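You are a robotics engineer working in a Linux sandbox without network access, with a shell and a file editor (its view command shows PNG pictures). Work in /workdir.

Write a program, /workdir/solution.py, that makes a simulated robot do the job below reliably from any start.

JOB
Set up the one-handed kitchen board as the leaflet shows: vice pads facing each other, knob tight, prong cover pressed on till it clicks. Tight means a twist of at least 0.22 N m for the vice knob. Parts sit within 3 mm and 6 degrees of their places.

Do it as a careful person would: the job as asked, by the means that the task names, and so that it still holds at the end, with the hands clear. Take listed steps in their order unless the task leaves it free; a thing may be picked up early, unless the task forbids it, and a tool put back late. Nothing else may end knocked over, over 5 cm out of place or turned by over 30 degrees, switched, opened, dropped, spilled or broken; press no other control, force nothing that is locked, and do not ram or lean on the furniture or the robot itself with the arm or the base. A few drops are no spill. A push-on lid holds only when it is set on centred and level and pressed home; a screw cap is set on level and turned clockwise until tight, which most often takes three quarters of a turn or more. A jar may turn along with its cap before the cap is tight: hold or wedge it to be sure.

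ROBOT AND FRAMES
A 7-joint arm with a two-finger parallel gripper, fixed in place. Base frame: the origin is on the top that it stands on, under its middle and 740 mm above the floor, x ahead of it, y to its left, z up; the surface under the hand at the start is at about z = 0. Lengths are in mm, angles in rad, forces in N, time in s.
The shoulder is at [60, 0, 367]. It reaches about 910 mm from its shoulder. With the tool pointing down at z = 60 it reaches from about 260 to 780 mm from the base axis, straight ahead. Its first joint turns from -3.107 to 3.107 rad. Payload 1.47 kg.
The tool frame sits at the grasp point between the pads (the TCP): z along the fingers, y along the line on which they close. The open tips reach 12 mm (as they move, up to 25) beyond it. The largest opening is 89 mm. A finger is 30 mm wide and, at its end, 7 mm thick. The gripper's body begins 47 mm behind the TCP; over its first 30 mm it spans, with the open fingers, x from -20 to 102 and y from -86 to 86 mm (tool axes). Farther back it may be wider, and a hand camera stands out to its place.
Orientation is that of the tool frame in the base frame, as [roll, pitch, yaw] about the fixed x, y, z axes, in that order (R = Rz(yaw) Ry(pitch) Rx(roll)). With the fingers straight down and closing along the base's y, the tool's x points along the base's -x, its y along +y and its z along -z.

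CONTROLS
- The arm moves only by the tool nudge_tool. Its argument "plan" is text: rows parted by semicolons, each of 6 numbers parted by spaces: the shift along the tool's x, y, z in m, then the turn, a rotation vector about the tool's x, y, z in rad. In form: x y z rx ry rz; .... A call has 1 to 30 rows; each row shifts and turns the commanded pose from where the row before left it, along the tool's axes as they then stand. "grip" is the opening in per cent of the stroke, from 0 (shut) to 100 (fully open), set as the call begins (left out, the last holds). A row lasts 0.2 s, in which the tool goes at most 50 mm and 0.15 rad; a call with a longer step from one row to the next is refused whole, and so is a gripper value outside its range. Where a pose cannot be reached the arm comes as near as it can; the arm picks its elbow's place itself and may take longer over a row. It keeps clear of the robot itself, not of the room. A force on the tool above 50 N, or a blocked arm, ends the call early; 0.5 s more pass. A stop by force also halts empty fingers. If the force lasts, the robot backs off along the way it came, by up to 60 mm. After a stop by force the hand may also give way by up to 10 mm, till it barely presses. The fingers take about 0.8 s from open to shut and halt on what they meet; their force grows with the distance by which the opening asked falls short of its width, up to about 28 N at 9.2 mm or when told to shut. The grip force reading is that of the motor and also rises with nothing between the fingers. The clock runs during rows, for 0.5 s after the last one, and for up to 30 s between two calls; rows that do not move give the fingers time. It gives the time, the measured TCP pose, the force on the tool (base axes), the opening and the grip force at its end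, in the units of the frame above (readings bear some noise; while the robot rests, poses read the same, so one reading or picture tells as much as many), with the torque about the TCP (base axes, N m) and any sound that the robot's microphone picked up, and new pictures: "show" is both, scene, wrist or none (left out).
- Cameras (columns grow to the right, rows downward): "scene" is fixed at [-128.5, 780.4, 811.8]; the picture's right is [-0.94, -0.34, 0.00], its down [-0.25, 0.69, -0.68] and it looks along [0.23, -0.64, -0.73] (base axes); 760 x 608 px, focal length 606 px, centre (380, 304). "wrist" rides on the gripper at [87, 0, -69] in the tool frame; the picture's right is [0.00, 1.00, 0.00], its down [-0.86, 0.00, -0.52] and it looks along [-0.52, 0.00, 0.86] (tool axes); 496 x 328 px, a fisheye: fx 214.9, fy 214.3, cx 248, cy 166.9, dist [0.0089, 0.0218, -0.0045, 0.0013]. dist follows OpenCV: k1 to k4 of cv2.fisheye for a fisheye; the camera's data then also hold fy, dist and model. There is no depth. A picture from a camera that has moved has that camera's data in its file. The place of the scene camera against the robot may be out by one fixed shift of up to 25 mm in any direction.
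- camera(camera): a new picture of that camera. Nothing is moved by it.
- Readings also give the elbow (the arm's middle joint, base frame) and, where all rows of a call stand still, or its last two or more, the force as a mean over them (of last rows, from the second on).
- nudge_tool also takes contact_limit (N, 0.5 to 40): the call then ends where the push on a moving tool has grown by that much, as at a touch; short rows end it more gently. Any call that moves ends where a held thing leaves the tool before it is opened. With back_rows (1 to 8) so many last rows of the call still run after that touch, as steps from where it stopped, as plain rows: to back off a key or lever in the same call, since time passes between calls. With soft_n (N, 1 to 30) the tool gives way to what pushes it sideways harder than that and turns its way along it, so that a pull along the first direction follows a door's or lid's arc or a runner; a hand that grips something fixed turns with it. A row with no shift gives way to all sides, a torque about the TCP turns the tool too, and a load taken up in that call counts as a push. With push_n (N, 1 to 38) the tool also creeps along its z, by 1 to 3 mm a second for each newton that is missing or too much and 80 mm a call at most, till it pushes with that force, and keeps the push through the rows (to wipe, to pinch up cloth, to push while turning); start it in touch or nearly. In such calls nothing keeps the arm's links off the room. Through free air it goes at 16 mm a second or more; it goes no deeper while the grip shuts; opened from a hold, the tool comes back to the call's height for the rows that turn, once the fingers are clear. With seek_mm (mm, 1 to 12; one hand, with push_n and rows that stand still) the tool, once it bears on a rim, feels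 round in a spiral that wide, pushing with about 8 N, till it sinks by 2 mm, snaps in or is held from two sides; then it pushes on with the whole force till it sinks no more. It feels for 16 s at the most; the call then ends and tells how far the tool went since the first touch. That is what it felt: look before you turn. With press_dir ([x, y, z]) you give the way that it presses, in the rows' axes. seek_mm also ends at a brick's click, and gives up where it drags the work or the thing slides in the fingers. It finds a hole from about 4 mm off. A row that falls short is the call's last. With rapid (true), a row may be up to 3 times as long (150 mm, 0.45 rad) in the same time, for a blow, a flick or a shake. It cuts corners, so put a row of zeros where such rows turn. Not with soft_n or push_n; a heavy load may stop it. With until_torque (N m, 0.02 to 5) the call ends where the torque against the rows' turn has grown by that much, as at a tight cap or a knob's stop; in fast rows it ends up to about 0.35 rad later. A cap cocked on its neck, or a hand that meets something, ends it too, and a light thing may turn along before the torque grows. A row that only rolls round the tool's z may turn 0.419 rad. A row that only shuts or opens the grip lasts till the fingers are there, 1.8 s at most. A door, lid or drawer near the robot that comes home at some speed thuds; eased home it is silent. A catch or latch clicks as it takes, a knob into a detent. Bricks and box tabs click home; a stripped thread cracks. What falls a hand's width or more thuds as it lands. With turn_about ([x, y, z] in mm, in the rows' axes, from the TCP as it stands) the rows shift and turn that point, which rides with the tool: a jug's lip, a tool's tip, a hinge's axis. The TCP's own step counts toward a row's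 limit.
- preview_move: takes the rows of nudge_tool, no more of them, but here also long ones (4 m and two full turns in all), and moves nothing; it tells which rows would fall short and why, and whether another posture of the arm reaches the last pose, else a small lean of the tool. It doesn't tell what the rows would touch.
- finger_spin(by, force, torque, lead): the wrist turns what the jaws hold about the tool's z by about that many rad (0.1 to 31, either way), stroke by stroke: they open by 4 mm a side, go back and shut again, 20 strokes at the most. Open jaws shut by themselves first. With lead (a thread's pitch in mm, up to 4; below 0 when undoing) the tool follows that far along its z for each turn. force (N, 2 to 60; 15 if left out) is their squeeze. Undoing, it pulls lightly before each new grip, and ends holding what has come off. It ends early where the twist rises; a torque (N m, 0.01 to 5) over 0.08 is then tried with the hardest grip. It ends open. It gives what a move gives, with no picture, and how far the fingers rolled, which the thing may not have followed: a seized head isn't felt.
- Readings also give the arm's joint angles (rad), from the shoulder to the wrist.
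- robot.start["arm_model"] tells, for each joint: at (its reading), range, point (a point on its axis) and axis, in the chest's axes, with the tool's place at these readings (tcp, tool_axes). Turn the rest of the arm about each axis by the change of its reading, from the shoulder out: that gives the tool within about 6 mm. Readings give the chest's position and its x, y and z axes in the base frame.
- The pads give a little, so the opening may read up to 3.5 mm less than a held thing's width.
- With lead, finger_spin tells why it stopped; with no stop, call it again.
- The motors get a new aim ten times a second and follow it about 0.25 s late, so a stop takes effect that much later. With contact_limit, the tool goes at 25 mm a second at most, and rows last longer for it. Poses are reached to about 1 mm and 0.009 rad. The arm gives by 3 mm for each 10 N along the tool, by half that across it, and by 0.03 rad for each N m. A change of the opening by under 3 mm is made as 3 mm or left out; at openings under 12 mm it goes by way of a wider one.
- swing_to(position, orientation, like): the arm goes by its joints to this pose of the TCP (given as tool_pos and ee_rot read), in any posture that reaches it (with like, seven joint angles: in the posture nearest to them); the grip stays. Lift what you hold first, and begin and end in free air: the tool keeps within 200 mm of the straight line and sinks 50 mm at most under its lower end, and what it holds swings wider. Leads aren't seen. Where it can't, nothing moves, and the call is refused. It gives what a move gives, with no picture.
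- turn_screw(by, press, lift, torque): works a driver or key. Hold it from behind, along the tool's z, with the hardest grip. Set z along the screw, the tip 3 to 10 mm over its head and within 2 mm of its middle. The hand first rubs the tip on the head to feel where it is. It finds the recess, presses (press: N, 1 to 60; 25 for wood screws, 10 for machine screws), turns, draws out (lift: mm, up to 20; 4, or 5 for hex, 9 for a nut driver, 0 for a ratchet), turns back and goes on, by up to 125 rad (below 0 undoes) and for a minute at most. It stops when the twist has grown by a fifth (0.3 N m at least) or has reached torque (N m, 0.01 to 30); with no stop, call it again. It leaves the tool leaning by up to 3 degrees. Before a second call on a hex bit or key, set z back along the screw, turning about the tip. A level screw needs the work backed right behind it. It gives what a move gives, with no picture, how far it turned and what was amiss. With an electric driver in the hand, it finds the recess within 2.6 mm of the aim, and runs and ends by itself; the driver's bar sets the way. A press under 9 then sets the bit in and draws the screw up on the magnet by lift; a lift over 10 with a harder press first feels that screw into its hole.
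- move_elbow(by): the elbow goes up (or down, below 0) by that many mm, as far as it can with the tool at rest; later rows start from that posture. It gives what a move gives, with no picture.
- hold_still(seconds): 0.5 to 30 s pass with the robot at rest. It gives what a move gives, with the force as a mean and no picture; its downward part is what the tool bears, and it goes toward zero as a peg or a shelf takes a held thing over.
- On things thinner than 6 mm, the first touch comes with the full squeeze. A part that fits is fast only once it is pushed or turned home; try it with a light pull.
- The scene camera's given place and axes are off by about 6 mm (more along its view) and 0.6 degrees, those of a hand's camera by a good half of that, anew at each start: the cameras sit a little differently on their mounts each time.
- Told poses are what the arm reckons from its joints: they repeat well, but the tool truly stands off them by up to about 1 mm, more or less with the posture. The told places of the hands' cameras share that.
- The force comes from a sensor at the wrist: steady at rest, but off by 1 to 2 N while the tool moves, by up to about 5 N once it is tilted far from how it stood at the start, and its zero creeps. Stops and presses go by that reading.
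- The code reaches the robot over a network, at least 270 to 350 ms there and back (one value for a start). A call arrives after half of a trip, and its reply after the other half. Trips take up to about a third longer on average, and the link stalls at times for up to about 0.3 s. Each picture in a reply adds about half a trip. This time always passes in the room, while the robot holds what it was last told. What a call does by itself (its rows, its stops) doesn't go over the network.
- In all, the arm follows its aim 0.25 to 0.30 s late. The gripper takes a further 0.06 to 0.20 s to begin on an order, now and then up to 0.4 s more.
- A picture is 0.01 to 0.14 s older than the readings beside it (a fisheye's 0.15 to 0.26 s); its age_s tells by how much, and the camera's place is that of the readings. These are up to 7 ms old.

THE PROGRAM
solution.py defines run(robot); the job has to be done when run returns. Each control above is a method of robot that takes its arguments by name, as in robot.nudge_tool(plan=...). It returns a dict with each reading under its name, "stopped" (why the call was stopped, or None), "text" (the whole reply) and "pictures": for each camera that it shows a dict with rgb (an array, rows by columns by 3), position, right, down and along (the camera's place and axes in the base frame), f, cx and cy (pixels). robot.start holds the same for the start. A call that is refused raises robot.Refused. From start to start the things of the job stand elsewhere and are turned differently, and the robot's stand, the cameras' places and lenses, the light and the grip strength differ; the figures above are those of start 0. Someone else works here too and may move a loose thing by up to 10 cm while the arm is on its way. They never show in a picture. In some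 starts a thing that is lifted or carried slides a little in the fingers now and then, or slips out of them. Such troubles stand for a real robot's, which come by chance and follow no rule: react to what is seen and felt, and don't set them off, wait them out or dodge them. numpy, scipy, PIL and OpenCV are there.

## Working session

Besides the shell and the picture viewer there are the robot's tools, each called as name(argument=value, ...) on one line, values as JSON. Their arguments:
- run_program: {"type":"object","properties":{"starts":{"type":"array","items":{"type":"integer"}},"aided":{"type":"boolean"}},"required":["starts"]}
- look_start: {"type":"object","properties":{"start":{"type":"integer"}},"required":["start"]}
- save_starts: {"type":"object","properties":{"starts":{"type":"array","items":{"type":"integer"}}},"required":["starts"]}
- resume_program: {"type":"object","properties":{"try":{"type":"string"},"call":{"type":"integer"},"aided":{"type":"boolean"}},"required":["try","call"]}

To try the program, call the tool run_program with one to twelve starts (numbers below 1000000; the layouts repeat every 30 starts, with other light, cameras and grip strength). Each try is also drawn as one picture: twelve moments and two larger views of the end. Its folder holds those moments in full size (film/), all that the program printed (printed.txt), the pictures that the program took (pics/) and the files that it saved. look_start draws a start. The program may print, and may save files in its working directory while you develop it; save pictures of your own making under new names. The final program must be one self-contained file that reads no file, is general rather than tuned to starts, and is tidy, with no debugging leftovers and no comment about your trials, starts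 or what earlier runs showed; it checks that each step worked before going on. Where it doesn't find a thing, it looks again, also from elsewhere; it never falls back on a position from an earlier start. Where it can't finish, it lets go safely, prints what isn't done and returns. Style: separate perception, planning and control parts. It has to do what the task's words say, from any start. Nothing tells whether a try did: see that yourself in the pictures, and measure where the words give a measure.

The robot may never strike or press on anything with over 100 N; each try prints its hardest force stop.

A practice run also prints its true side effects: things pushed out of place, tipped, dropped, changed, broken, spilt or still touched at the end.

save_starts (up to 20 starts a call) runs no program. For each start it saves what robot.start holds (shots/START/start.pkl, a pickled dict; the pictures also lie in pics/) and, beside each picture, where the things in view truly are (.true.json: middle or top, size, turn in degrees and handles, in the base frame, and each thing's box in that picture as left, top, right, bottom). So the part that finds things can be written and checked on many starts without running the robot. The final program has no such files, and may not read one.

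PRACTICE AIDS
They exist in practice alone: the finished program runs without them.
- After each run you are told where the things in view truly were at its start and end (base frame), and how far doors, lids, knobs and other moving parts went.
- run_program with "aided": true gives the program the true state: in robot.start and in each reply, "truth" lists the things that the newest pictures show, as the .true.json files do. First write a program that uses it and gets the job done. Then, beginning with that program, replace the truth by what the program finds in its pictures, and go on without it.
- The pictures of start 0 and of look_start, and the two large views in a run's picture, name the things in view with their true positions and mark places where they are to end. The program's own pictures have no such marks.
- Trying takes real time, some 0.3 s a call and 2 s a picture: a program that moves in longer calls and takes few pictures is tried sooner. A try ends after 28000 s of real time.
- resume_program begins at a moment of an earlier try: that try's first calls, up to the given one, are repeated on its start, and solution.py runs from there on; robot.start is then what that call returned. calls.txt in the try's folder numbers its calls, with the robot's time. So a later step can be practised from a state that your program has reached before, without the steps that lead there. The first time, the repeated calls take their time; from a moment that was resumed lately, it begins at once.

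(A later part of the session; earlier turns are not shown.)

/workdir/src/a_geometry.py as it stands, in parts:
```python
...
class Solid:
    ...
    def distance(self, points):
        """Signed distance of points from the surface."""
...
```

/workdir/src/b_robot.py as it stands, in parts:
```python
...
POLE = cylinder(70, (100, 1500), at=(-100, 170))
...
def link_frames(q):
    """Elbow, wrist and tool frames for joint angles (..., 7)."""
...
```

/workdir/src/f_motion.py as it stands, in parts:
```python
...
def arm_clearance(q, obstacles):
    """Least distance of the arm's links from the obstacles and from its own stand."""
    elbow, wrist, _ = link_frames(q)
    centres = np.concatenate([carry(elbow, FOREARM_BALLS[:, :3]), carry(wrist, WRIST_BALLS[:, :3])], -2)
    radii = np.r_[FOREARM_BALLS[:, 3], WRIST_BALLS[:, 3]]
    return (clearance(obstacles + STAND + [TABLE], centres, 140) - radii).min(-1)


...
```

```bash
cd /workdir && cat src/b_robot.py src/f_motion.py; cat rv.py ed.py
```

```text
# =============================================================================
# Model of the robot
# =============================================================================

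SHOULDER = np.array([60.0, 0.0, 367.0])
UPPER_ARM = np.array([52.5, 0.0, 293.0])
FOREARM = np.array([-77.5, 0.0, 342.5])
WRIST_OFFSET, HAND_LENGTH = 76.0, 247.0
JOINT_LOW = np.array([-3.054, -2.025, -3.054, -0.052, -3.054, -1.658, -3.054])
JOINT_HIGH = np.array([3.054, 2.059, 3.054, 3.159, 3.054, 3.107, 3.054])
TOOL_FLIP = np.diag([-1.0, -1.0, 1.0])
FULL_OPENING = 88.7
PAD_HALF_WIDTH, PAD_LENGTH = 15.0, 38.0
CAMERA_IN_TOOL = np.array([87.0, 0.0, -69.0])
POINTING_DOWN = np.diag([1.0, -1.0, -1.0])

PLATE = box((-140, 140), (-140, 210), (70, 100))
COLUMN = cylinder(126, (100, 425), at=(60, 0))
POLE = cylinder(70, (100, 1500), at=(-100, 170))
STAND = [PLATE, COLUMN, POLE, cylinder(240, (0, 70)), cylinder(110, (100, 112), at=(-100, 170))]


def tip_depth(opening):
    """How far the finger tips reach beyond the TCP."""
    return np.sqrt(55.0 ** 2 - (opening / 2 - 9) ** 2) - 30.0


def finger_solids(opening):
    tip, y = tip_depth(opening), opening / 2
    heights, thickness = (0, 20, 36, 46, 52, 57, 75), (7.5, 12, 17, 23, 33, 44)
    return [box((-PAD_HALF_WIDTH, PAD_HALF_WIDTH), (side * y, side * (y + thick)), (tip - high, tip - low))
            for side in (-1, 1) for low, high, thick in zip(heights, heights[1:], thickness)]


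def hand_solids(opening):
    """The gripper with its fingers and its camera, in the tool frame."""
    knuckles = max(53.0, opening / 2 + 42)
    return finger_solids(opening) + [
        box((-20, 20), (-knuckles, knuckles), (-90, -47)),
        box((-38, 38), (-60, 60), (-160, -80)),
        box((-65, -38), (-30, 30), (-180, -105)),
        Solid(frame((93, 0, -79), about(EY, -0.544)), (14, 14, 14)),
        box((38, 108), (-12, 12), (-175, -95)),
        cylinder(96, (-HAND_LENGTH, -160))]


@functools.cache
def hand_cloud(opening):
    """Points on the hand's surface, closer together on the fingers."""
    solids = hand_solids(opening)
    points = np.concatenate([s.cloud(np.clip(6 - 0.12 * s.pose[2, 3], 6, 30)) for s in solids])
    return points[clearance(solids, points, 1) > -0.1]


def link_frames(q):
    """Elbow, wrist and tool frames for joint angles (..., 7)."""
    q = np.asarray(q, float)
    upper = about(UP, q[..., 0]) @ about(EY, q[..., 1]) @ about(UP, q[..., 2])
    elbow = frame(SHOULDER + upper @ UPPER_ARM, upper @ about(EY, q[..., 3]))
    wrist = elbow @ frame(FOREARM, about(UP, q[..., 4]) @ about(EY, q[..., 5]))
    return elbow, wrist, wrist @ frame((-WRIST_OFFSET, 0, HAND_LENGTH), about(UP, q[..., 6]) @ TOOL_FLIP)


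def tool_pose(q):
    return link_frames(q)[2]


def solve_arm(tool, last):
    """Joint angles (n, 2 m, 7) for tool poses (n, 4, 4) and angles (n, m) of the last joint.

    Each angle of the last joint leaves two places for the elbow. NaN marks no solution.
    """
    last = np.concatenate([last, last], 1)
    branch = np.repeat([1.0, -1.0], last.shape[1] // 2)
    wrist = (tool[:, :3, :3] @ TOOL_FLIP)[:, None] @ about(UP, -last)
    span = tool[:, None, :3, 3] - HAND_LENGTH * wrist[..., 2] + WRIST_OFFSET * wrist[..., 0] - SHOULDER
    a, b = np.linalg.norm(UPPER_ARM), np.linalg.norm(FOREARM)
    bend = ((span ** 2).sum(-1) - a * a - b * b) / (2 * a * b)
    q4 = np.arccos(np.clip(bend, -1, 1)) + np.arctan2(*UPPER_ARM[::2]) - np.arctan2(*FOREARM[::2])
    inner = UPPER_ARM + about(EY, q4) @ FOREARM
    lead = np.arctan2(inner[..., 0], inner[..., 2])
    line, hinge = unit(span), wrist[..., 1]
    along = (line * hinge).sum(-1)
    across = unit(hinge - along[..., None] * line)
    c = -along / np.tan(q4 - lead) / np.sqrt(np.maximum(1 - along ** 2, 1e-9))
    s = branch * np.sqrt(np.maximum(1 - c * c, 0))
    ahead = c[..., None] * across + s[..., None] * np.cross(line, across)
    y = np.cross(line, ahead)
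    z = np.cos(lead)[..., None] * line - np.sin(lead)[..., None] * ahead
    x = np.cross(y, z)
    sign = np.where(x[..., 2] < 0, 1.0, -1.0)
    rest = np.swapaxes(np.stack([x, y, z], -1) @ about(EY, q4), -1, -2) @ wrist
    q = np.stack([np.arctan2(sign * z[..., 1], sign * z[..., 0]), sign * np.arccos(np.clip(z[..., 2], -1, 1)),
                  np.arctan2(sign * y[..., 2], -sign * x[..., 2]), q4,
                  np.arctan2(-rest[..., 0, 1], rest[..., 1, 1]),
                  np.arctan2(-rest[..., 2, 0], rest[..., 2, 2]), last], -1)
    q[(np.abs(bend) > 1) | (np.abs(c) > 1)] = np.nan
    return q


# =============================================================================
# Planning: postures and paths
# =============================================================================

# The hand travels above the layer in which things may stand, and goes into it only straight down.
LAYER = box((-2000, 2000), (-2000, 2000), (-200, 60))
HOVER = 84.0
UNKNOWN_ROOM = box((-2000, 2000), (-2000, 2000), (-200, 275))
FOREARM_BALLS = np.array([(0, 0, 0, 90), (-60, 0, 50, 75), (-77, 0, 130, 60), (-77, 0, 210, 55), (-77, 0, 280, 60)])
WRIST_BALLS = np.array([(0, 0, 0, 62), (-76, 0, 0, 52), (-76, 0, 60, 50)])


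def arm_clearance(q, obstacles):
    """Least distance of the arm's links from the obstacles and from its own stand."""
    elbow, wrist, _ = link_frames(q)
    centres = np.concatenate([carry(elbow, FOREARM_BALLS[:, :3]), carry(wrist, WRIST_BALLS[:, :3])], -2)
    radii = np.r_[FOREARM_BALLS[:, 3], WRIST_BALLS[:, 3]]
    return (clearance(obstacles + STAND + [TABLE], centres, 140) - radii).min(-1)


def posture_cost(q, obstacles):
    """Low for an upright arm that is far from its joint limits; infinite for one that cannot be used."""
    cost = np.full(q.shape[:-1], np.inf)
    slack = np.minimum(q - JOINT_LOW, JOINT_HIGH - q)
    usable = (slack.min(-1) > 0.04) & (q[..., 3] > 0.5) & (q[..., 1] < 1.6) & (q[..., 5] > -1.35) & (q[..., 5] < 2.3)
    if usable.any():
        q, slack = q[usable], slack[usable]
        elbow, wrist, _ = link_frames(q)
        gap = arm_clearance(q, obstacles)
        value = (4 * elbow[:, 2, 1] ** 2 + 0.3 * q[:, 2] ** 2 + 0.12 * np.abs(q[:, 4]) ** 3
                 + 12 * (np.maximum(0.35 - slack, 0) ** 2).sum(-1) + 6 * np.maximum(0.85 - q[:, 3], 0) ** 2
                 + (np.maximum(25 - gap, 0) / 25) ** 2)
        cost[usable] = np.where((gap > 0) & (elbow[:, 2, 3] > np.minimum(wrist[:, 2, 3], 450)), value, np.inf)
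    return cost


def best_postures(tools, obstacles, near=None, pull=1.0):
    """The cheapest posture and its cost for each tool pose, drawn towards the postures near."""
    last = np.tile(np.linspace(-2.95, 2.95, 40), (len(tools), 1))
    rows = np.arange(len(tools))
    for width in (0.15, 0.03, None):
        q = solve_arm(tools, last)
        cost = posture_cost(q, obstacles)
        if near is not None:
            cost = cost + pull * np.nan_to_num(((q - np.asarray(near)[..., None, :]) ** 2).sum(-1))
        pick = cost.argmin(1)
        if width is None:
            return q[rows, pick], cost[rows, pick]
        last = last[rows, pick % last.shape[1], None] + np.linspace(-width, width, 7)


def between(a, b, step):
    """Postures from a (left out) to b, no joint moving by more than its step."""
    n = max(1, int(np.ceil((np.abs(b - a) / step).max())))
    return a + np.outer(np.arange(1, n + 1) / n, b - a)


def plan_path(start, goal, cloud, obstacles, margin=22.0):
    """Postures that lead the hand (cloud, in the tool frame) clear of everything, or None."""
    solids = obstacles + STAND + [TABLE]

    def gaps(q):
        tools = tool_pose(q)
        hand = clearance(solids, carry(tools, cloud), margin + 1).min(-1)
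        return np.minimum(hand, arm_clearance(q, obstacles) + 10), tools[:, :3, 3]

    end_gaps, ends = gaps(np.array([start, goal]))

    def clear(q):
        gap, places = gaps(q)
        away = np.linalg.norm(places[:, None] - ends, axis=-1)
        return (gap >= np.minimum(margin, (end_gaps - 3 + 0.15 * away).min(-1))).all()

    rng = np.random.default_rng(0)
    n = 500
    vias = start + np.stack([rng.uniform(0, 0.4, n), rng.uniform(0.6, 1, n)], 1)[..., None] * (goal - start)
    bend = rng.normal(size=(n, 1, 2)) * 0.7 + rng.normal(size=(n, 2, 2)) * 0.5
    bend *= rng.uniform(0.05, 0.8, (n, 1, 1))
    bend[0] = 0
    vias[..., 1] += bend[..., 0]
    vias[..., 3] += bend[..., 1]
    vias[..., 5] -= bend.sum(-1) * np.cos(vias[..., 4])
    routes = np.concatenate([np.tile(start, (n, 1, 1)), vias, np.tile(goal, (n, 1, 1))], 1)
    routes = routes[((vias > JOINT_LOW + 0.03) & (vias < JOINT_HIGH - 0.03)).all((1, 2)) | (np.arange(n) == 0)]
    lengths = np.linalg.norm(np.diff(routes, axis=1)[..., :6], axis=-1).sum(1)
    for route in routes[np.argsort(lengths)]:
        legs = list(zip(route, route[1:]))
        if clear(route[1:3]) and all(clear(between(a, b, 0.05)) for a, b in legs):
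            return [goal] if np.ptp(lengths) and np.array_equal(route, routes[0]) else list(route[1:])
    return None


def hover_pose(tool, cloud, obstacles):
    """The pose straight above a tool pose from which the hand can travel."""
    least = max(0.0, HOVER - carry(tool, cloud)[:, 2].min())
    poses = shifted(tool, np.outer(least + np.arange(9) * 10, UP))
    gaps = clearance(obstacles + STAND, carry(poses, cloud), 14).min(-1)
    return poses[np.argmax(gaps - 0.3 * np.arange(9))]


def roll_range(q, cloud, obstacles):
    """How far the last joint can turn back and forward from a posture with the hand clear."""
    ends = []
    for sign in (-1, 1):
        rolls = sign * np.arange(0, 5.5, 0.1)
        gaps = clearance(obstacles + STAND, carry(tool_pose(q + np.outer(rolls, np.eye(7)[6])), cloud), 12).min(-1)
        free = (gaps >= min(10, gaps[0] - 1)) & (sign * (q[6] + rolls) < 2.6)
        ends.append(rolls[max(np.argmin(np.r_[free, False]) - 1, 0)])
    return ends


def route_over(start, goal, cloud, obstacles):
    """A path by way of a posture high above the table, or None."""
    for share, height in itertools.product((0.5, 0.1, 0.9), (330, 420)):
        middle = start + share * (goal - start)
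        bearing = np.arctan2(*(tool_pose(middle)[:2, 3] - SHOULDER[:2])[::-1])
        tools = frame(about(UP, bearing) @ (380, 0, height) + SHOULDER * EX, about(UP, spread(PI, PI / 4)) @ POINTING_DOWN)
        q, cost = best_postures(tools, obstacles, middle, 0.1)
        first = plan_path(start, q[cost.argmin()], cloud, obstacles, 12) if np.isfinite(cost.min()) else None
        second = plan_path(q[cost.argmin()], goal, cloud, obstacles, 12) if first else None
        if second:
            return first + second
    return None


def survey_postures(radius, height, from_left):
    """Postures on an arc round the robot, the camera looking down and inwards by turns."""
    bearings = np.radians(np.linspace(95, -125, 11))[::1 if from_left else -1]
    axes = about(UP, bearings) @ about(EY, -np.resize([0.55, 0.1], len(bearings))) @ POINTING_DOWN
    eyes = about(UP, bearings) @ (radius, 0, height) + SHOULDER * EX
    q, cost = best_postures(frame(eyes - axes @ CAMERA_IN_TOOL, axes), [UNKNOWN_ROOM])
    return q[np.isfinite(cost)]


def calibration_postures(board, cloud, obstacles):
    """Postures over the board at two heights, with the camera all round the tool's axis."""
    outward = board[:2, 3] - SHOULDER[:2]
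    place = SHOULDER[:2] + unit(outward) * max(np.linalg.norm(outward), 250)
    rolls = np.arctan2(*outward[::-1]) + np.array([-2.4, -0.8, 0.8, 2.4, 2.4, 0.8, -0.8, -2.4])
    tools = frame([(*place, z) for z in np.repeat([200, 150], 4)], about(UP, rolls) @ POINTING_DOWN)
    q, cost = best_postures(tools, obstacles)
    return q[np.isfinite(cost) & (clearance(obstacles + STAND, carry(tools, cloud)).min(-1) > 20)]


def viewpoints(target, distance, count, start, cloud, obstacles, occluders, taken=()):
    """Postures from which the camera sees a point, from sides that differ from each other and from those taken."""
    leans = np.concatenate([[np.zeros(3)]] + [lean * about(UP, spread(PI, PI / 4))[:, 0] for lean in (0.35, 0.7)])
    axes = (rot(leans)[:, None] @ about(UP, spread(PI, PI / 6)) @ POINTING_DOWN).reshape(-1, 3, 3)
    ranges = np.repeat([distance, 1.3 * distance], len(axes))
    axes = np.concatenate([axes, axes])
    sights = axes @ about(EY, -0.5)[:, 2]
    eyes = target - ranges[:, None] * sights
    tools = frame(eyes - axes @ CAMERA_IN_TOOL, axes)
    q, cost = best_postures(tools, obstacles)
    lines = target + 20 * about(UP, spread(PI, PI / 2))[:, 0] - eyes[:, None]
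    hidden = first_hit(occluders + STAND, eyes[:, None], unit(lines))[0] < np.linalg.norm(lines, axis=-1) - 25
    cost += 6 * hidden.mean(1) + 3 * (ranges / distance - 1) + 3 * (1 + axes[:, 2, 2])
    usable = np.isfinite(cost)
    gaps = clearance(obstacles + STAND + [LAYER], carry(tools[usable], cloud), 30).min(-1)
    cost[usable] += np.where(gaps > 20, (30 - gaps) / 20, np.inf)
    chosen, taken = [], list(taken)
    for _ in range(count if np.isfinite(cost).any() else 0):
        alike = sum(4 * np.exp(-((sights - sight) ** 2).sum(1) / 0.3) for sight in taken)
        pick = np.argmin(cost + alike + 0.03 * np.nan_to_num((q - start) ** 2).sum(1))
        chosen.append(q[pick])
        taken.append(sights[pick])
        start = q[pick]
    return chosen


from dv import *
import pickle
def log(*a,level=0): print(*a)
KINDS=list(KIT)
def load(run):
    import glob
    d=glob.glob('/workdir/runs/%s*'%run)[0]
    f=open(d+'/views.pkl','rb'); V=[None]
    while True:
        try: V.append(pickle.load(f))
        except EOFError: break
    return V
def restore(s,cal=None):
    if cal is None:
        cal=Calibration(); vars(cal).update(s['cal'])
    pic=dict(s['pic']); pic['rgb']=cv2.imdecode(pic['rgb'],1)
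    v=View(pic,s['tool'],s['opening'],cal)
    if s['held']: v.load=placed(KINDS[s['held'][0]].solids,v.tool@s['held'][1])
    return v
def world_of(s):
    w=World(); vars(w.calibration).update(s['cal']); w.board=s['board']; w.leaflet=s['leaflet']
    for k,p,seat in s['things']:
        t=Thing(KINDS[k],p,1,.8,1000); t.seat=seat; w.things.append(t)
    return w
def tru(s,name): return [(t['centre'],t['yaw'],t['tilt'],t['foot_top_z']) for t in s['truth'] or [] if name in t['name']]
def label(im,t):
    im=np.ascontiguousarray(im); cv2.putText(im,str(t),(4,16),0,.5,(255,255,255),1); return im
def boxc(K):
    return np.array([(K.reach(a)-K.reach(-a))/2 for a in np.eye(3)])
def held_report(V):
    last=None
    for k,s in enumerate(V):
        if s is None or not s['held']: last=None if s is None or not s['held'] else last; continue
        K=KINDS[s['held'][0]]; v=restore(s); P=v.tool@s['held'][1]; c=carry(P,boxc(K)[None])[0]
        T=[t for t in tru(s,K.name) if np.linalg.norm(t[0]-c)<40]
        if not T: continue
        t=T[0]; loc=carry(inverse(v.tool),np.array([t[0]],float))[0]
        print('--' if last is None else '  ',k,K.name[:10],'true in tool',loc.round(1),'est',carry(s['held'][1],boxc(K)[None])[0].round(1),'tilt true %d est %.1f'%(t[2],np.degrees(np.arccos(P[2,2]))),'z',round(v.tool[2,3]))
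        last=k
def sub(f,a,b,n=1):
    f='/workdir/src/'+[x for x in __import__('os').listdir('/workdir/src') if x.startswith(f+'_')][0]
    s=open(f).read(); assert a in s,(f,a); open(f,'w').write(s.replace(a,b,n))
def between(f,a,b,new):
    f='/workdir/src/'+[x for x in __import__('os').listdir('/workdir/src') if x.startswith(f+'_')][0]
    s=open(f).read(); i=s.index(a); j=s.index(b,i) if b else len(s); open(f,'w').write(s[:i]+new+s[j:])
```

run_program(starts=[0,1,2,5,7,9], aided=true)

```text
start 0: the program ran to its end; ended at 1466 s after 723 calls; force stops 0; side effects: none; picture: runs/022_start0/film.png
truly, at the start (base frame, mm): long bread guard middle [17.0, 284.0, 17.0], turned -58.0 degrees; short bread guard middle [77.0, 408.0, 17.0], turned -53.0 degrees; prong holder middle [219.0, 472.0, 23.0], turned -157.0 degrees; fixed vice jaw middle [427.0, 376.0, 10.0], turned 93.0 degrees; sliding vice jaw middle [282.0, -291.0, 17.0], turned 80.0 degrees; jar peg middle [318.0, -382.0, 27.0], turned -17.0 degrees; jar peg middle [5.0, -276.0, 27.0], turned -101.0 degrees; jar peg middle [309.0, -176.0, 27.0], turned 95.0 degrees; prong cover middle [129.0, 540.0, 19.0], turned 157.0 degrees; vice knob middle [367.0, -194.0, 14.0], turned 4.0 degrees; parts block middle [215.0, 340.0, 10.0], turned -90.0 degrees; one-handed kitchen board middle [240.0, 40.0, 26.0], turned -90.0 degrees; leaflet middle [503.0, 92.0, 133.0], turned -91.0 degrees
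truly, at the end (base frame, mm): long bread guard middle [172.0, 138.0, 32.0], turned -96.0 degrees; short bread guard middle [227.0, 202.0, 32.0], turned -6.0 degrees; fixed vice jaw middle [301.0, -110.0, 39.0], turned 174.0 degrees; sliding vice jaw middle [312.0, -5.0, 45.0], turned -96.0 degrees; jar peg middle [166.0, 6.0, 41.0], turned 37.0 degrees; jar peg middle [245.0, -2.0, 41.0], turned -32.0 degrees; jar peg middle [198.0, -67.0, 41.0], turned 119.0 degrees; prong cover middle [320.0, 133.0, 48.0], turned -59.0 degrees; vice knob middle [314.0, 18.0, 53.0], turned -113.0 degrees; one-handed kitchen board middle [257.0, 44.0, 26.0], turned -96.0 degrees; parts block middle [165.0, -245.0, 10.0], turned -90.0 degrees; leaflet middle [503.0, 92.0, 133.0], turned -91.0 degrees
The board is set up.

start 1: the program ran to its end; ended at 1609 s after 714 calls; force stops 0; side effects: none; picture: runs/022_start1/film.png
truly, at the start (base frame, mm): long bread guard middle [2.0, 488.0, 17.0], turned -79.0 degrees; short bread guard middle [257.0, 543.0, 17.0], turned -52.0 degrees; prong holder middle [351.0, 471.0, 23.0], turned 172.0 degrees; fixed vice jaw middle [477.0, 369.0, 10.0], turned 132.0 degrees; sliding vice jaw middle [310.0, -172.0, 17.0], turned 71.0 degrees; jar peg middle [458.0, -199.0, 27.0], turned 94.0 degrees; jar peg middle [169.0, -318.0, 27.0], turned 44.0 degrees; jar peg middle [397.0, -269.0, 27.0], turned -155.0 degrees; prong cover middle [17.0, 371.0, 19.0], turned -110.0 degrees; vice knob middle [253.0, -368.0, 14.0], turned 30.0 degrees; leaflet middle [484.0, 77.0, 133.0], turned -87.0 degrees; one-handed kitchen board middle [240.0, 90.0, 26.0], turned -90.0 degrees
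truly, at the end (base frame, mm): long bread guard middle [2.0, 488.0, 17.0], turned -79.0 degrees; short bread guard middle [195.0, 245.0, 32.0], turned 180.0 degrees; fixed vice jaw middle [299.0, -59.0, 39.0], turned 180.0 degrees; sliding vice jaw middle [300.0, 46.0, 45.0], turned -90.0 degrees; jar peg middle [232.0, 43.0, 41.0], turned 124.0 degrees; jar peg middle [192.0, -26.0, 41.0], turned 119.0 degrees; jar peg middle [153.0, 43.0, 41.0], turned -125.0 degrees; prong cover middle [295.0, 185.0, 48.0], turned -169.0 degrees; vice knob middle [300.0, 70.0, 53.0], turned 102.0 degrees; one-handed kitchen board middle [240.0, 90.0, 26.0], turned -90.0 degrees; parts block middle [165.0, -195.0, 10.0], turned -90.0 degrees; leaflet middle [484.0, 77.0, 133.0], turned -87.0 degrees
Not done: long bread guard.

start 2: the program ran to its end; ended at 1348 s after 708 calls; force stops 0; side effects: none; picture: runs/022_start2/film.png
truly, at the start (base frame, mm): long bread guard middle [379.0, 5.0, 20.0], turned 32.0 degrees; short bread guard middle [261.0, 164.0, 17.0], turned 37.0 degrees; prong holder middle [252.0, 235.0, 23.0], turned 85.0 degrees; fixed vice jaw middle [101.0, -168.0, 10.0], turned 168.0 degrees; sliding vice jaw middle [304.0, -561.0, 17.0], turned 140.0 degrees; jar peg middle [175.0, -552.0, 11.0], turned -109.0 degrees; jar peg middle [197.0, -793.0, 27.0], turned -55.0 degrees; jar peg middle [126.0, -695.0, 27.0], turned 117.0 degrees; prong cover middle [515.0, 107.0, 19.0], turned 57.0 degrees; vice knob middle [434.0, -554.0, 14.0], turned 88.0 degrees; leaflet middle [542.0, -287.0, 133.0], turned -88.0 degrees; one-handed kitchen board middle [290.0, -310.0, 26.0], turned -90.0 degrees; parts block middle [262.0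, 40.0, 10.0], turned -96.0 degrees
truly, at the end (base frame, mm): long bread guard middle [196.0, -225.0, 32.0], turned -90.0 degrees; short bread guard middle [245.0, -155.0, 32.0], turned 0.0 degrees; fixed vice jaw middle [351.0, -458.0, 39.0], turned -180.0 degrees; sliding vice jaw middle [350.0, -354.0, 45.0], turned -90.0 degrees; jar peg middle [243.0, -426.0, 41.0], turned -19.0 degrees; jar peg middle [203.0, -357.0, 41.0], turned -175.0 degrees; jar peg middle [283.0, -356.0, 41.0], turned 162.0 degrees; prong cover middle [344.0, -215.0, 48.0], turned -108.0 degrees; vice knob middle [350.0, -330.0, 53.0], turned -117.0 degrees; one-handed kitchen board middle [290.0, -310.0, 26.0], turned -90.0 degrees; parts block middle [106.0, -566.0, 10.0], turned -108.0 degrees; leaflet middle [542.0, -287.0, 133.0], turned -88.0 degrees
The board is set up.

start 5: the program ran to its end; ended at 1245 s after 615 calls; force stops 0; side effects: none; picture: runs/022_start5/film.png
truly, at the start (base frame, mm): long bread guard middle [692.0, 190.0, 17.0], turned -133.0 degrees; short bread guard middle [719.0, 310.0, 17.0], turned -168.0 degrees; prong holder middle [320.0, 282.0, 23.0], turned -80.0 degrees; fixed vice jaw middle [527.0, 346.0, 10.0], turned 144.0 degrees; sliding vice jaw middle [266.0, -251.0, 17.0], turned -145.0 degrees; jar peg middle [98.0, -255.0, 27.0], turned -98.0 degrees; jar peg middle [315.0, -336.0, 27.0], turned 60.0 degrees; jar peg middle [27.0, -216.0, 27.0], turned -56.0 degrees; prong cover middle [803.0, 184.0, 19.0], turned -86.0 degrees; vice knob middle [154.0, -281.0, 14.0], turned 101.0 degrees; leaflet middle [582.0, -176.0, 133.0], turned -132.0 degrees; one-handed kitchen board middle [410.0, 0.0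, 26.0], turned -135.0 degrees; parts block middle [156.0, -148.0, 10.0], turned -135.0 degrees
truly, at the end (base frame, mm): long bread guard middle [404.0, 126.0, 32.0], turned -135.0 degrees; short bread guard middle [488.0, 141.0, 32.0], turned 135.0 degrees; fixed vice jaw middle [346.0, -147.0, 39.0], turned 135.0 degrees; sliding vice jaw middle [421.0, -74.0, 45.0], turned -135.0 degrees; jar peg middle [295.0, -49.0, 41.0], turned -38.0 degrees; jar peg middle [316.0, 28.0, 41.0], turned 120.0 degrees; jar peg middle [371.0, -28.0, 41.0], turned 50.0 degrees; prong cover middle [515.0, 27.0, 48.0], turned 124.0 degrees; vice knob middle [438.0, -57.0, 53.0], turned 120.0 degrees; one-handed kitchen board middle [410.0, 0.0, 26.0], turned -135.0 degrees; parts block middle [156.0, -148.0, 10.0], turned -135.0 degrees; leaflet middle [582.0, -176.0, 133.0], turned -132.0 degrees; parts block middle [604.0, 230.0, 10.0], turned -135.0 degrees
The board is set up.

start 7: the program ran to its end; ended at 1298 s after 693 calls; force stops 0; side effects: none; picture: runs/022_start7/film.png
truly, at the start (base frame, mm): long bread guard middle [136.0, 461.0, 17.0], turned -71.0 degrees; short bread guard middle [50.0, 293.0, 17.0], turned 45.0 degrees; prong holder middle [184.0, 575.0, 23.0], turned 80.0 degrees; fixed vice jaw middle [431.0, 369.0, 10.0], turned -33.0 degrees; sliding vice jaw middle [437.0, -272.0, 17.0], turned -65.0 degrees; jar peg middle [237.0, -395.0, 27.0], turned -103.0 degrees; jar peg middle [324.0, -396.0, 27.0], turned 4.0 degrees; jar peg middle [141.0, -239.0, 27.0], turned -24.0 degrees; prong cover middle [367.0, 459.0, 19.0], turned -82.0 degrees; vice knob middle [302.0, -212.0, 14.0], turned -34.0 degrees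; leaflet middle [532.0, 37.0, 133.0], turned -92.0 degrees; parts block middle [265.0, 340.0, 10.0], turned -90.0 degrees; one-handed kitchen board middle [290.0, 40.0, 26.0], turned -90.0 degrees
truly, at the end (base frame, mm): long bread guard middle [206.0, 130.0, 32.0], turned -92.0 degrees; short bread guard middle [257.0, 198.0, 32.0], turned -2.0 degrees; fixed vice jaw middle [351.0, -109.0, 39.0], turned 178.0 degrees; sliding vice jaw middle [355.0, -5.0, 45.0], turned -92.0 degrees; jar peg middle [208.0, -3.0, 41.0], turned -30.0 degrees; jar peg middle [245.0, -73.0, 41.0], turned -41.0 degrees; jar peg middle [287.0, -6.0, 41.0], turned 49.0 degrees; prong cover middle [355.0, 135.0, 48.0], turned -159.0 degrees; vice knob middle [356.0, 19.0, 53.0], turned 169.0 degrees; one-handed kitchen board middle [296.0, 41.0, 26.0], turned -92.0 degrees; parts block middle [215.0, -245.0, 10.0], turned -90.0 degrees; leaflet middle [532.0, 37.0, 133.0], turned -92.0 degrees; parts block middle [265.0, 340.0, 10.0], turned -90.0 degrees
The board is set up.

start 9: the program ran to its end; ended at 1245 s after 630 calls; force stops 0; side effects: none; picture: runs/022_start9/film.png
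truly, at the start (base frame, mm): long bread guard middle [87.0, 393.0, 20.0], turned -21.0 degrees; short bread guard middle [474.0, 440.0, 17.0], turned 72.0 degrees; prong holder middle [94.0, 681.0, 23.0], turned 1.0 degrees; fixed vice jaw middle [321.0, 439.0, 10.0], turned -95.0 degrees; sliding vice jaw middle [371.0, -248.0, 17.0], turned 99.0 degrees; jar peg middle [284.0, -341.0, 27.0], turned -109.0 degrees; jar peg middle [243.0, -211.0, 27.0], turned -134.0 degrees; jar peg middle [109.0, -246.0, 27.0], turned -40.0 degrees; prong cover middle [264.0, 606.0, 19.0], turned -54.0 degrees; vice knob middle [269.0, -280.0, 14.0], turned 180.0 degrees; leaflet middle [506.0, 158.0, 133.0], turned -92.0 degrees; one-handed kitchen board middle [240.0, 140.0, 26.0], turned -90.0 degrees
truly, at the end (base frame, mm): long bread guard middle [146.0, 225.0, 32.0], turned -90.0 degrees; short bread guard middle [196.0, 295.0, 32.0], turned 0.0 degrees; fixed vice jaw middle [299.0, -9.0, 39.0], turned -180.0 degrees; sliding vice jaw middle [300.0, 95.0, 45.0], turned -90.0 degrees; jar peg middle [153.0, 93.0, 41.0], turned -110.0 degrees; jar peg middle [232.0, 92.0, 41.0], turned -74.0 degrees; jar peg middle [192.0, 24.0, 41.0], turned 35.0 degrees; prong cover middle [295.0, 234.0, 48.0], turned -10.0 degrees; vice knob middle [300.0, 119.0, 53.0], turned -16.0 degrees; one-handed kitchen board middle [240.0, 140.0, 26.0], turned -90.0 degrees; parts block middle [165.0, -145.0, 10.0], turned -90.0 degrees; leaflet middle [506.0, 158.0, 133.0], turned -92.0 degrees; parts block middle [208.0, 431.0, 10.0], turned -83.0 degrees
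The board is set up.
```

```bash
cd /workdir; cat > lg.sh <<'E'
#!/bin/bash
grep -v 'cut:\|pre-grasp\|gripped\|lined\|stroke\|board [01]\|admit\|in hand a[01].[0-9]* $' /workdir/runs/$1/log0.txt | cut -c1-${2:-220}
E
chmod +x lg.sh; ./lg.sh 022_start1 | head -70
```

```text
  48    86  19 calibrated 8 0.9819480123916996 [239.884  90.056  27.997] [ 1.23   1.591 -5.784  0.001 -0.    -0.003]
  50   112  20 shove 0 5.6 0
  50   112  20 shove 12 4.2 0
  50   112  20 shove 22 2.5 0
  50   112  20 shove 28 2.2 0
  50   112  20 shove 34 2.0 4
  50   112  20 shove 40 1.9 10
  50   112  20 shove 46 1.8 16
  50   112  20 ==== step short bread guard
  61   141  23 plan True c1.2 w12 [257 543  41] tilt0 [194 245  56] tilt0
  86   189  26    touch [-0.199  0.535  0.05   0.001 -0.003 -0.004] [0.6 0.1 0.1] False
  91   198  28 inspect short bread guard q0.90 a0.81 [-0.056  0.084 -0.608 -0.01   0.011 -0.003]
  91   198  28 ==== step long bread guard
 101   216  31 SETBACK no way was found to take the long bread guard
 109   256  34 SETBACK no way was found to take the long bread guard
 118   294  37 SETBACK no way was found to take the long bread guard
 126   333  40 SETBACK no way was found to take the long bread guard
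 136   374  43 SETBACK no way was found to take the long bread guard
 144   411  46 SETBACK no way was found to take the long bread guard
 154   452  49 SETBACK no way was found to take the long bread guard
 162   488  52 SETBACK no way was found to take the long bread guard
 172   529  55 SETBACK no way was found to take the long bread guard
 172   529  55 ==== step prong holder
 182   575  58 plan True c2.7 w40 [351 470  40] tilt0 [295 185  56] tilt0
 197   608  60    in hand a0.54 [-0.36  -0.125  5.823  0.    -0.004 -0.   ]
 211   633  62    touch [ 0.123  0.512 -0.107 -0.002  0.004  0.   ] [-0.1 -0.4  1.1] False
 217   643  64 inspect prong holder q0.87 a0.50 [-0.493 -0.498 -0.821 -0.008  0.007  0.   ]
 217   643  64 ==== step prong cover
 228   666  67 plan True c2.1 w48 [ 17 371  27] tilt0 [295 185  56] tilt0
 254   722  70    touch [ 0.582  1.088 -4.543  0.    -0.001 -0.   ] [-2.3 -2.6 17.7] False
 261   733  72 inspect prong cover q0.97 a0.47 [-0.525 -0.646  1.134  0.001  0.006  0.   ]
 270   752  72    HEARD heard: snap stopped in row 18: the force on the tool changed by as much as was a
 270   752  72    touch [ 1.197  0.408 -3.89  -0.     0.     0.007] [-0.3 -0.2  2.7] True
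 276   761  74 inspect prong cover q0.97 a0.60 [ 0.148 -0.377  0.016  0.003 -0.005 -0.   ]
 276   761  74 ==== step fixed vice jaw
 290   792  77 plan False c1.4 w34 [482 373  30] tilt0 [433 436  30] tilt0
 296   810  78 SETBACK the fingers did not close on the part
 321   864  84 plan True c4.2 w76 [447 436  27] tilt30 [301 -75  54] tilt60
 341   904  86    in hand a0.73 [-2.865  0.024  1.368  0.    -0.012 -0.   ]
 343   907  87    in hand a0.68 [-1.721  0.118  1.191 -0.    -0.014 -0.   ]
 356   931  89    touch [-0.278  0.283 -1.475  0.013 -0.002  0.005] [-0.4  0.9  1.3] False
 364   943  91 inspect fixed vice jaw q0.87 a0.52 [ 0.05  -0.378  0.148 -0.017  0.001  0.003]
 364   943  91 ==== step sliding vice jaw
 375   971  94 plan True c2.5 w34 [ 312 -165   30] tilt15 [300  39  58] tilt15
 385   992  95 LOST sliding vice jaw 0.0 [ 312.5 -164.6   79.5]
 385   992  95 SETBACK the part slipped out
 388   997  95 search [ 312. -165.    0.] ['sliding vice jaw']
 403  1032 100 plan True c2.5 w34 [ 312 -166   31] tilt15 [300  39  58] tilt15
 426  1080 103    touch [ 0.519 -0.744  0.866 -0.003  0.004  0.   ] [ 0.2 -0.2  0.1] False
 432  1089 105 inspect sliding vice jaw q0.89 a0.52 [ 0.566  0.547  0.202  0.001 -0.001  0.001]
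 432  1089 105 ==== step vice knob
 443  1114 108 plan True c2.7 w35 [ 252 -367   34] tilt0 [300  70  74] tilt0
 468  1162 111    touch [-0.182 -0.499  6.996  0.    -0.001 -0.001] [ 0.  -1.1 -0.4] False
 468  1162 111    rolls -4.9 0.2 [0.248 0.014 0.035 3.012 0.01  0.115 2.365]
 543  1349 113 inspect vice knob q0.70 a0.59 [-0.184  0.176 -0.27   0.006 -0.001 -0.   ]
 543  1349 113 ==== step jar peg
 556  1385 116 plan True c8.1 w22 [ 412 -278   48] tilt30 [170  43  62] tilt30
 579  1435 119    touch [ 0.423 -0.52  -0.099  0.003  0.01   0.003] [-1.3 -0.2  1.3] False
 585  1446 121 inspect jar peg q0.85 a0.70 [ 0.226 -0.278  0.293 -0.016  0.004  0.   ]
 585  1446 121 ==== step jar peg
 599  1472 124 plan True c2.1 w22 [ 461 -201   47] tilt15 [236  44  61] tilt15
 622  1519 127    touch [-0.121 -0.221  0.13   0.003 -0.     0.001] [0.5 0.  0.9] False
 627  1528 129 inspect jar peg q0.69 a0.55 [ 0.144 -0.095 -0.059 -0.01  -0.005 -0.   ]
 627  1528 129 ==== step jar peg
 637  1550 132 plan True c2.1 w22 [ 171 -327   48] tilt30 [202 -26  62] tilt30
 661  1596 135    touch [ 0.361 -0.134  2.626 -0.005 -0.002  0.003] [1.2 0.2 0.2] False
 667  1607 137 inspect jar peg q0.80 a0.67 [ 0.483 -1.23   0.428 -0.014  0.009 -0.   ]
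 668  1609 137 END cpu 333 [239.207  90.692  28.229]
```

```bash
cd /workdir && for s in 0 2 5 7 9; do echo "=== $s"; grep 'SETBACK\|shove\|LOST\|refused\|BARRED\|seek\|search\|forget\|skipped\|END\|free_hand\|preview' runs/022_start$s/log0.txt | cut -c1-200; done
```

```text
=== 0
  50   112  20 shove 0 inf 0
  50   112  20 shove 12 inf 0
  50   112  20 shove 22 inf 0
  50   112  20 shove 28 6.5 0
  50   112  20 shove 34 5.1 0
  50   112  20 shove 40 4.6 0
  50   112  20 shove 46 3.8 0
  56   139  20    shoved [32.1 -1.3 -0.3] [0.  0.2 0. ]
  60   145  21 shove 0 5.3 0
  60   145  21 shove 12 3.7 0
  60   145  21 shove 22 3.2 0
  60   145  21 shove 28 2.0 0
  60   145  21 shove 34 1.9 6
  60   145  21 shove 40 1.9 12
  60   145  21 shove 46 1.8 18
 318   719  69 LOST fixed vice jaw 32.9 [  32.6 -414.    67.3]
 318   719  69 SETBACK the part slipped out
 321   724  69 search [  33. -414.    0.] ['fixed vice jaw']
 348   784  75 LOST fixed vice jaw 34.0 [  22.6 -413.4   73.9]
 348   784  75 SETBACK the part slipped out
 351   788  75 search [  23. -413.    0.] ['fixed vice jaw']
 665  1466 126 END cpu 163 [255.902  44.141  27.59 ]
=== 2
  42    72  19 refused [-1.347 -0.682  0.199  2.194  0.14   1.522 -0.154] [-1.496 -0.92   0.058  2.597  0.081  0.915 -0.066] it found no way there; nothing moved
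  42    72  19 refused [-1.347 -0.682  0.199  2.194  0.14   1.522 -0.154] [-1.422 -0.801  0.129  2.395  0.11   1.218 -0.11 ] it found no way there; nothing moved
  42    72  19 refused [-1.347 -0.682  0.199  2.194  0.14   1.522 -0.154] [-1.384 -0.741  0.164  2.295  0.125  1.37  -0.132] it found no way there; nothing moved
  43    74  19 refused [-1.461 -0.75   0.208  2.293  0.166  1.379 -0.173] [-1.422 -0.801  0.129  2.395  0.11   1.218 -0.11 ] it found no way there; nothing moved
  44    76  19 refused [-1.492 -0.812  0.173  2.396  0.157  1.222 -0.155] [-1.496 -0.92   0.058  2.597  0.081  0.915 -0.066] it found no way there; nothing moved
  44    76  19 refused [-1.492 -0.812  0.173  2.396  0.157  1.222 -0.155] [-1.494 -0.866  0.116  2.496  0.119  1.068 -0.11 ] it found no way there; nothing moved
  45    78  19 refused [-1.527 -0.867  0.133  2.496  0.15   1.07  -0.141] [-1.496 -0.92   0.058  2.597  0.081  0.915 -0.066] it found no way there; nothing moved
  74   164  30 search [ 298. -304.    0.] ['fixed vice jaw']
 342   708  82    seek -0.17139880469022017 oint angles: [-1.1, 1.091, -0.03, 1.136, 0.253, 1.429, 0.342] elbow: [188.1, -253.9, 455.8] joints allow a turn about the tool's z of: [2.967, -3.84] the to
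 646  1348 127 END cpu 121 [ 289.534 -309.588   28.397]
=== 5
 570  1244 106 END cpu 112 [409.28   -0.061  28.164]
=== 7
  47   107  20 shove 0 6.3 0
  47   107  20 shove 12 1.6 0
  47   107  20 shove 22 1.8 0
  47   107  20 shove 28 1.7 0
  47   107  20 shove 34 1.6 0
  47   107  20 shove 40 1.6 2
  47   107  20 shove 46 1.5 8
  57   130  20    shoved [ 9.1  0.3 -0.9] [ 0.  -0.5  0.2]
  61   137  21 shove 0 4.1 0
  61   137  21 shove 12 1.9 0
  61   137  21 shove 22 1.7 0
  61   137  21 shove 28 1.7 0
  61   137  21 shove 34 1.6 0
  61   137  21 shove 40 1.5 6
  61   137  21 shove 46 1.5 12
  71   158  21    shoved [14.  -0.7 -0.7] [-7.4  0.3  2.8]
 342   672  71 SETBACK the part cannot be fitted as it is held
 346   681  71    free_hand: the arm did not get where it was sent
 347   682  71 LOST sliding vice jaw 0.0 [ 480.7 -341.4  110.1]
 347   682  71    free_hand: the part slipped out
 348   684  71 search [ 481. -341.    0.] ['sliding vice jaw']
 560  1143 102 SETBACK the arm did not get where it was sent
 561  1145 102 LOST jar peg 0.0 [ 407.9 -332.3  131.5]
 561  1145 102    free_hand: the part slipped out
 640  1298 118 END cpu 117 [296.534  41.126  27.588]
=== 9
  28    50  13 refused [-1.731 -0.665 -0.042  2.197 -0.03   1.51   0.031] [-1.496 -0.92   0.058  2.597  0.081  0.915 -0.066] it found no way there; nothing moved
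  29    52  13 refused [-1.587 -0.792 -0.009  2.396  0.009  1.213  0.002] [-1.496 -0.92   0.058  2.597  0.081  0.915 -0.066] it found no way there; nothing moved
  29    52  13 refused [-1.587 -0.792 -0.009  2.396  0.009  1.213  0.002] [-1.542 -0.856  0.025  2.496  0.045  1.064 -0.032] it found no way there; nothing moved
  30    54  13 refused [-1.562 -0.857  0.037  2.498  0.063  1.065 -0.052] [-1.496 -0.92   0.058  2.597  0.081  0.915 -0.066] it found no way there; nothing moved
  72   159  30 search [257. 154.   0.] ['fixed vice jaw']
  76   167  32 search [380. 140.  18.] ['fixed vice jaw']
  82   182  35 shove 0 4.9 0
  82   182  35 shove 12 2.8 0
  82   182  35 shove 22 2.0 0
  82   182  35 shove 28 1.8 0
  82   182  35 shove 34 1.7 0
  82   182  35 shove 40 1.6 0
  82   182  35 shove 46 1.6 0
 581  1244 119 END cpu 129 [240.074 139.579  28.801]
```

```bash
cd /workdir && ./lg.sh 022_start0 | sed -n 14,100p; cat > q.py <<'E'
from rv import *
for q in ([-1.347,-0.682,0.199,2.194,0.14,1.522,-0.154],[-1.496,-0.92,0.058,2.597,0.081,0.915,-0.066],[-1.422,-0.801,0.129,2.395,0.11,1.218,-0.11],[-1.384,-0.741,0.164,2.295,0.125,1.37,-0.132],[-1.461,-0.75,0.208,2.293,0.166,1.379,-0.173],[-1.492,-0.812,0.173,2.396,0.157,1.222,-0.155],[-1.587,-0.792,-0.009,2.396,0.009,1.213,0.002],[-1.562,-0.857,0.037,2.498,0.063,1.065,-0.052],[-1.542,-0.856,0.025,2.496,0.045,1.064,-0.032]):
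    e,w,t=link_frames(np.array(q)); print(e[:3,3].round(), t[:3,3].round(), round(float(POLE.distance(e[:3,3]))), round(float(arm_clearance(np.array(q),[]))))
E
OMP_NUM_THREADS=1 python q.py
```

```text
  60   145  21 shove 34 1.9 6
  60   145  21 shove 40 1.9 12
  60   145  21 shove 46 1.8 18
  60   145  21 ==== step short bread guard
  69   173  24 plan True c1.7 w12 [ 77 408  44] tilt0 [226 201  59] tilt0
  91   219  27    touch [ 0.087  0.179  0.127  0.002 -0.002  0.   ] [-0.5 -0.6  3.9] False
  97   229  29 inspect short bread guard q0.96 a0.87 [-0.537 -0.001 -0.206  0.008  0.     0.001]
  97   229  29 ==== step long bread guard
 108   278  32 plan True c12.7 w12 [-16 335  48] tilt60 [177 196  67] tilt60
 125   313  34    in hand a0.78 [-4.726  0.14   2.389  0.001 -0.02  -0.   ]
 139   338  36    touch [-0.364  0.267 -3.834 -0.008 -0.002  0.005] [-0.4 -1.2  2.2] False
 146   349  38 inspect long bread guard q0.91 a0.88 [-0.349  0.067 -0.063 -0.019  0.    -0.007]
 146   349  38 ==== step prong holder
 158   375  41 plan True c2.7 w40 [219 472  40] tilt0 [320 132  55] tilt0
 184   428  44    touch [ 0.086  0.576  0.637  0.003 -0.001 -0.002] [-0.3  0.   1.3] False
 191   440  46 inspect prong holder q0.94 a0.53 [-0.53  -0.114 -0.319  0.002 -0.002  0.   ]
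 191   440  46 ==== step prong cover
 200   460  49 plan True c2.0 w48 [128 539  42] tilt0 [320 132  71] tilt0
 225   513  52    HEARD heard: snap
 225   513  52    touch [ 0.741  1.187 -3.005 -0.002  0.    -0.004] [-4.3 -3.  21.2] True
 232   523  54 inspect prong cover q1.00 a0.61 [-0.51  -0.446 -0.072  0.006  0.004  0.   ]
 232   523  54 ==== step fixed vice jaw
 247   556  57 plan False c1.4 w34 [433 376  29] tilt0 [  45 -409   30] tilt0
 261   587  59    in hand a0.29 [ 0.001  0.168  5.996  0.    -0.006 -0.   ]
 271   608  60    touch [ 1.302 -0.867 -0.438 -0.001 -0.001  0.006] [ 0.2 -0.3  1.2] False
 282   635  63 plan False c1.6 w76 [ 444 -322   22] tilt0 [  46 -408   22] tilt0
 296   673  65    touch [ 0.001  0.036 -0.224 -0.    -0.001  0.004] [-0.4  0.   0.9] False
 307   698  68 plan True c3.6 w76 [  32 -414   24] tilt60 [ 302 -126   58] tilt30
 318   719  69 LOST fixed vice jaw 32.9 [  32.6 -414.    67.3]
 318   719  69 SETBACK the part slipped out
 321   724  69 search [  33. -414.    0.] ['fixed vice jaw']
 338   762  74 plan True c3.6 w76 [  23 -413   24] tilt60 [ 302 -126   58] tilt30
 348   784  75 LOST fixed vice jaw 34.0 [  22.6 -413.4   73.9]
 348   784  75 SETBACK the part slipped out
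 351   788  75 search [  23. -413.    0.] ['fixed vice jaw']
 368   826  80 plan True c3.7 w76 [  34 -401   24] tilt60 [ 302 -126   58] tilt30
 391   875  83    touch [ 0.062 -0.094  0.851  0.005 -0.002  0.003] [ 0.6 -0.6  1.1] False
 397   884  85 inspect fixed vice jaw q0.94 a0.71 [-0.249  0.077  0.203  0.01   0.001  0.002]
 397   884  85 ==== step sliding vice jaw
 408   916  88 plan True c2.3 w76 [ 288 -254   24] tilt0 [309 -43  52] tilt0
 431   965  91    touch [-0.022  0.152 -0.357  0.    -0.    -0.   ] [-0.2 -0.1  0.2] False
 436   974  93 inspect sliding vice jaw q0.92 a0.60 [0.053 0.145 0.095 0.002 0.    0.001]
 436   974  93 ==== step vice knob
 449  1002  96 plan True c2.5 w35 [ 367 -194   34] tilt0 [315  17  74] tilt0
 475  1051  99    touch [ 0.63  -0.679  7.24   0.004  0.    -0.001] [ 1.   1.9 -3.9] False
 475  1051  99    rolls -2.2 2.9000000000000004 [ 0.049  0.03   0.021  2.991  0.014  0.122 -0.386]
 543  1225 101 inspect vice knob q0.77 a0.60 [ 0.155  0.289  0.111  0.011 -0.005  0.   ]
 543  1225 101 ==== step jar peg
 555  1251 104 plan True c3.6 w22 [ 324 -394   55] tilt30 [179   4  68] tilt30
 580  1298 107    touch [ 0.254  0.056  0.208 -0.002  0.005 -0.001] [0.2 0.1 1. ] False
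 587  1308 109 inspect jar peg q0.97 a0.73 [-0.417  0.083  0.628 -0.009 -0.004 -0.   ]
 587  1308 109 ==== step jar peg
 599  1334 112 plan True c1.9 w22 [   6 -280   46] tilt15 [248  -3  60] tilt15
 611  1359 114    in hand a0.67 [ 0.473 -0.037  2.593 -0.    -0.005  0.   ]
 624  1382 116    touch [-0.665 -0.074  0.442  0.001  0.     0.004] [0.1 0.  0.5] False
 630  1393 118 inspect jar peg q0.87 a0.62 [ 0.067 -0.032  0.311  0.    -0.003  0.   ]
 630  1393 118 ==== step jar peg
 639  1412 121 plan True c1.9 w22 [ 310 -177   47] tilt30 [199 -67  61] tilt30
 658  1453 124    touch [-0.615 -0.157  0.229  0.002 -0.002  0.001] [ 1.4 -0.4  0.3] False
 664  1463 126 inspect jar peg q0.98 a0.72 [ 0.423 -0.315  0.371 -0.002  0.001 -0.   ]
 665  1466 126 END cpu 163 [255.902  44.141  27.59 ]
[ 38. 143. 627.] [ 215. -258.  482.] 106 16
[ 48. 201. 586.] [ 114. -338.  456.] 116 26
[ 41. 173. 608.] [ 167. -306.  466.] 106 16
[ 39. 158. 618.] [ 192. -284.  473.] 104 14
[ 53. 162. 616.] [ 191. -284.  473.] 118 28
[ 55. 177. 606.] [ 167. -306.  467.] 120 30
[ 62. 172. 610.] [  54. -324.  466.] 127 37
[ 60. 187. 598.] [  85. -333.  460.] 126 36
[ 56. 187. 599.] [  85. -333.  461.] 122 32
```

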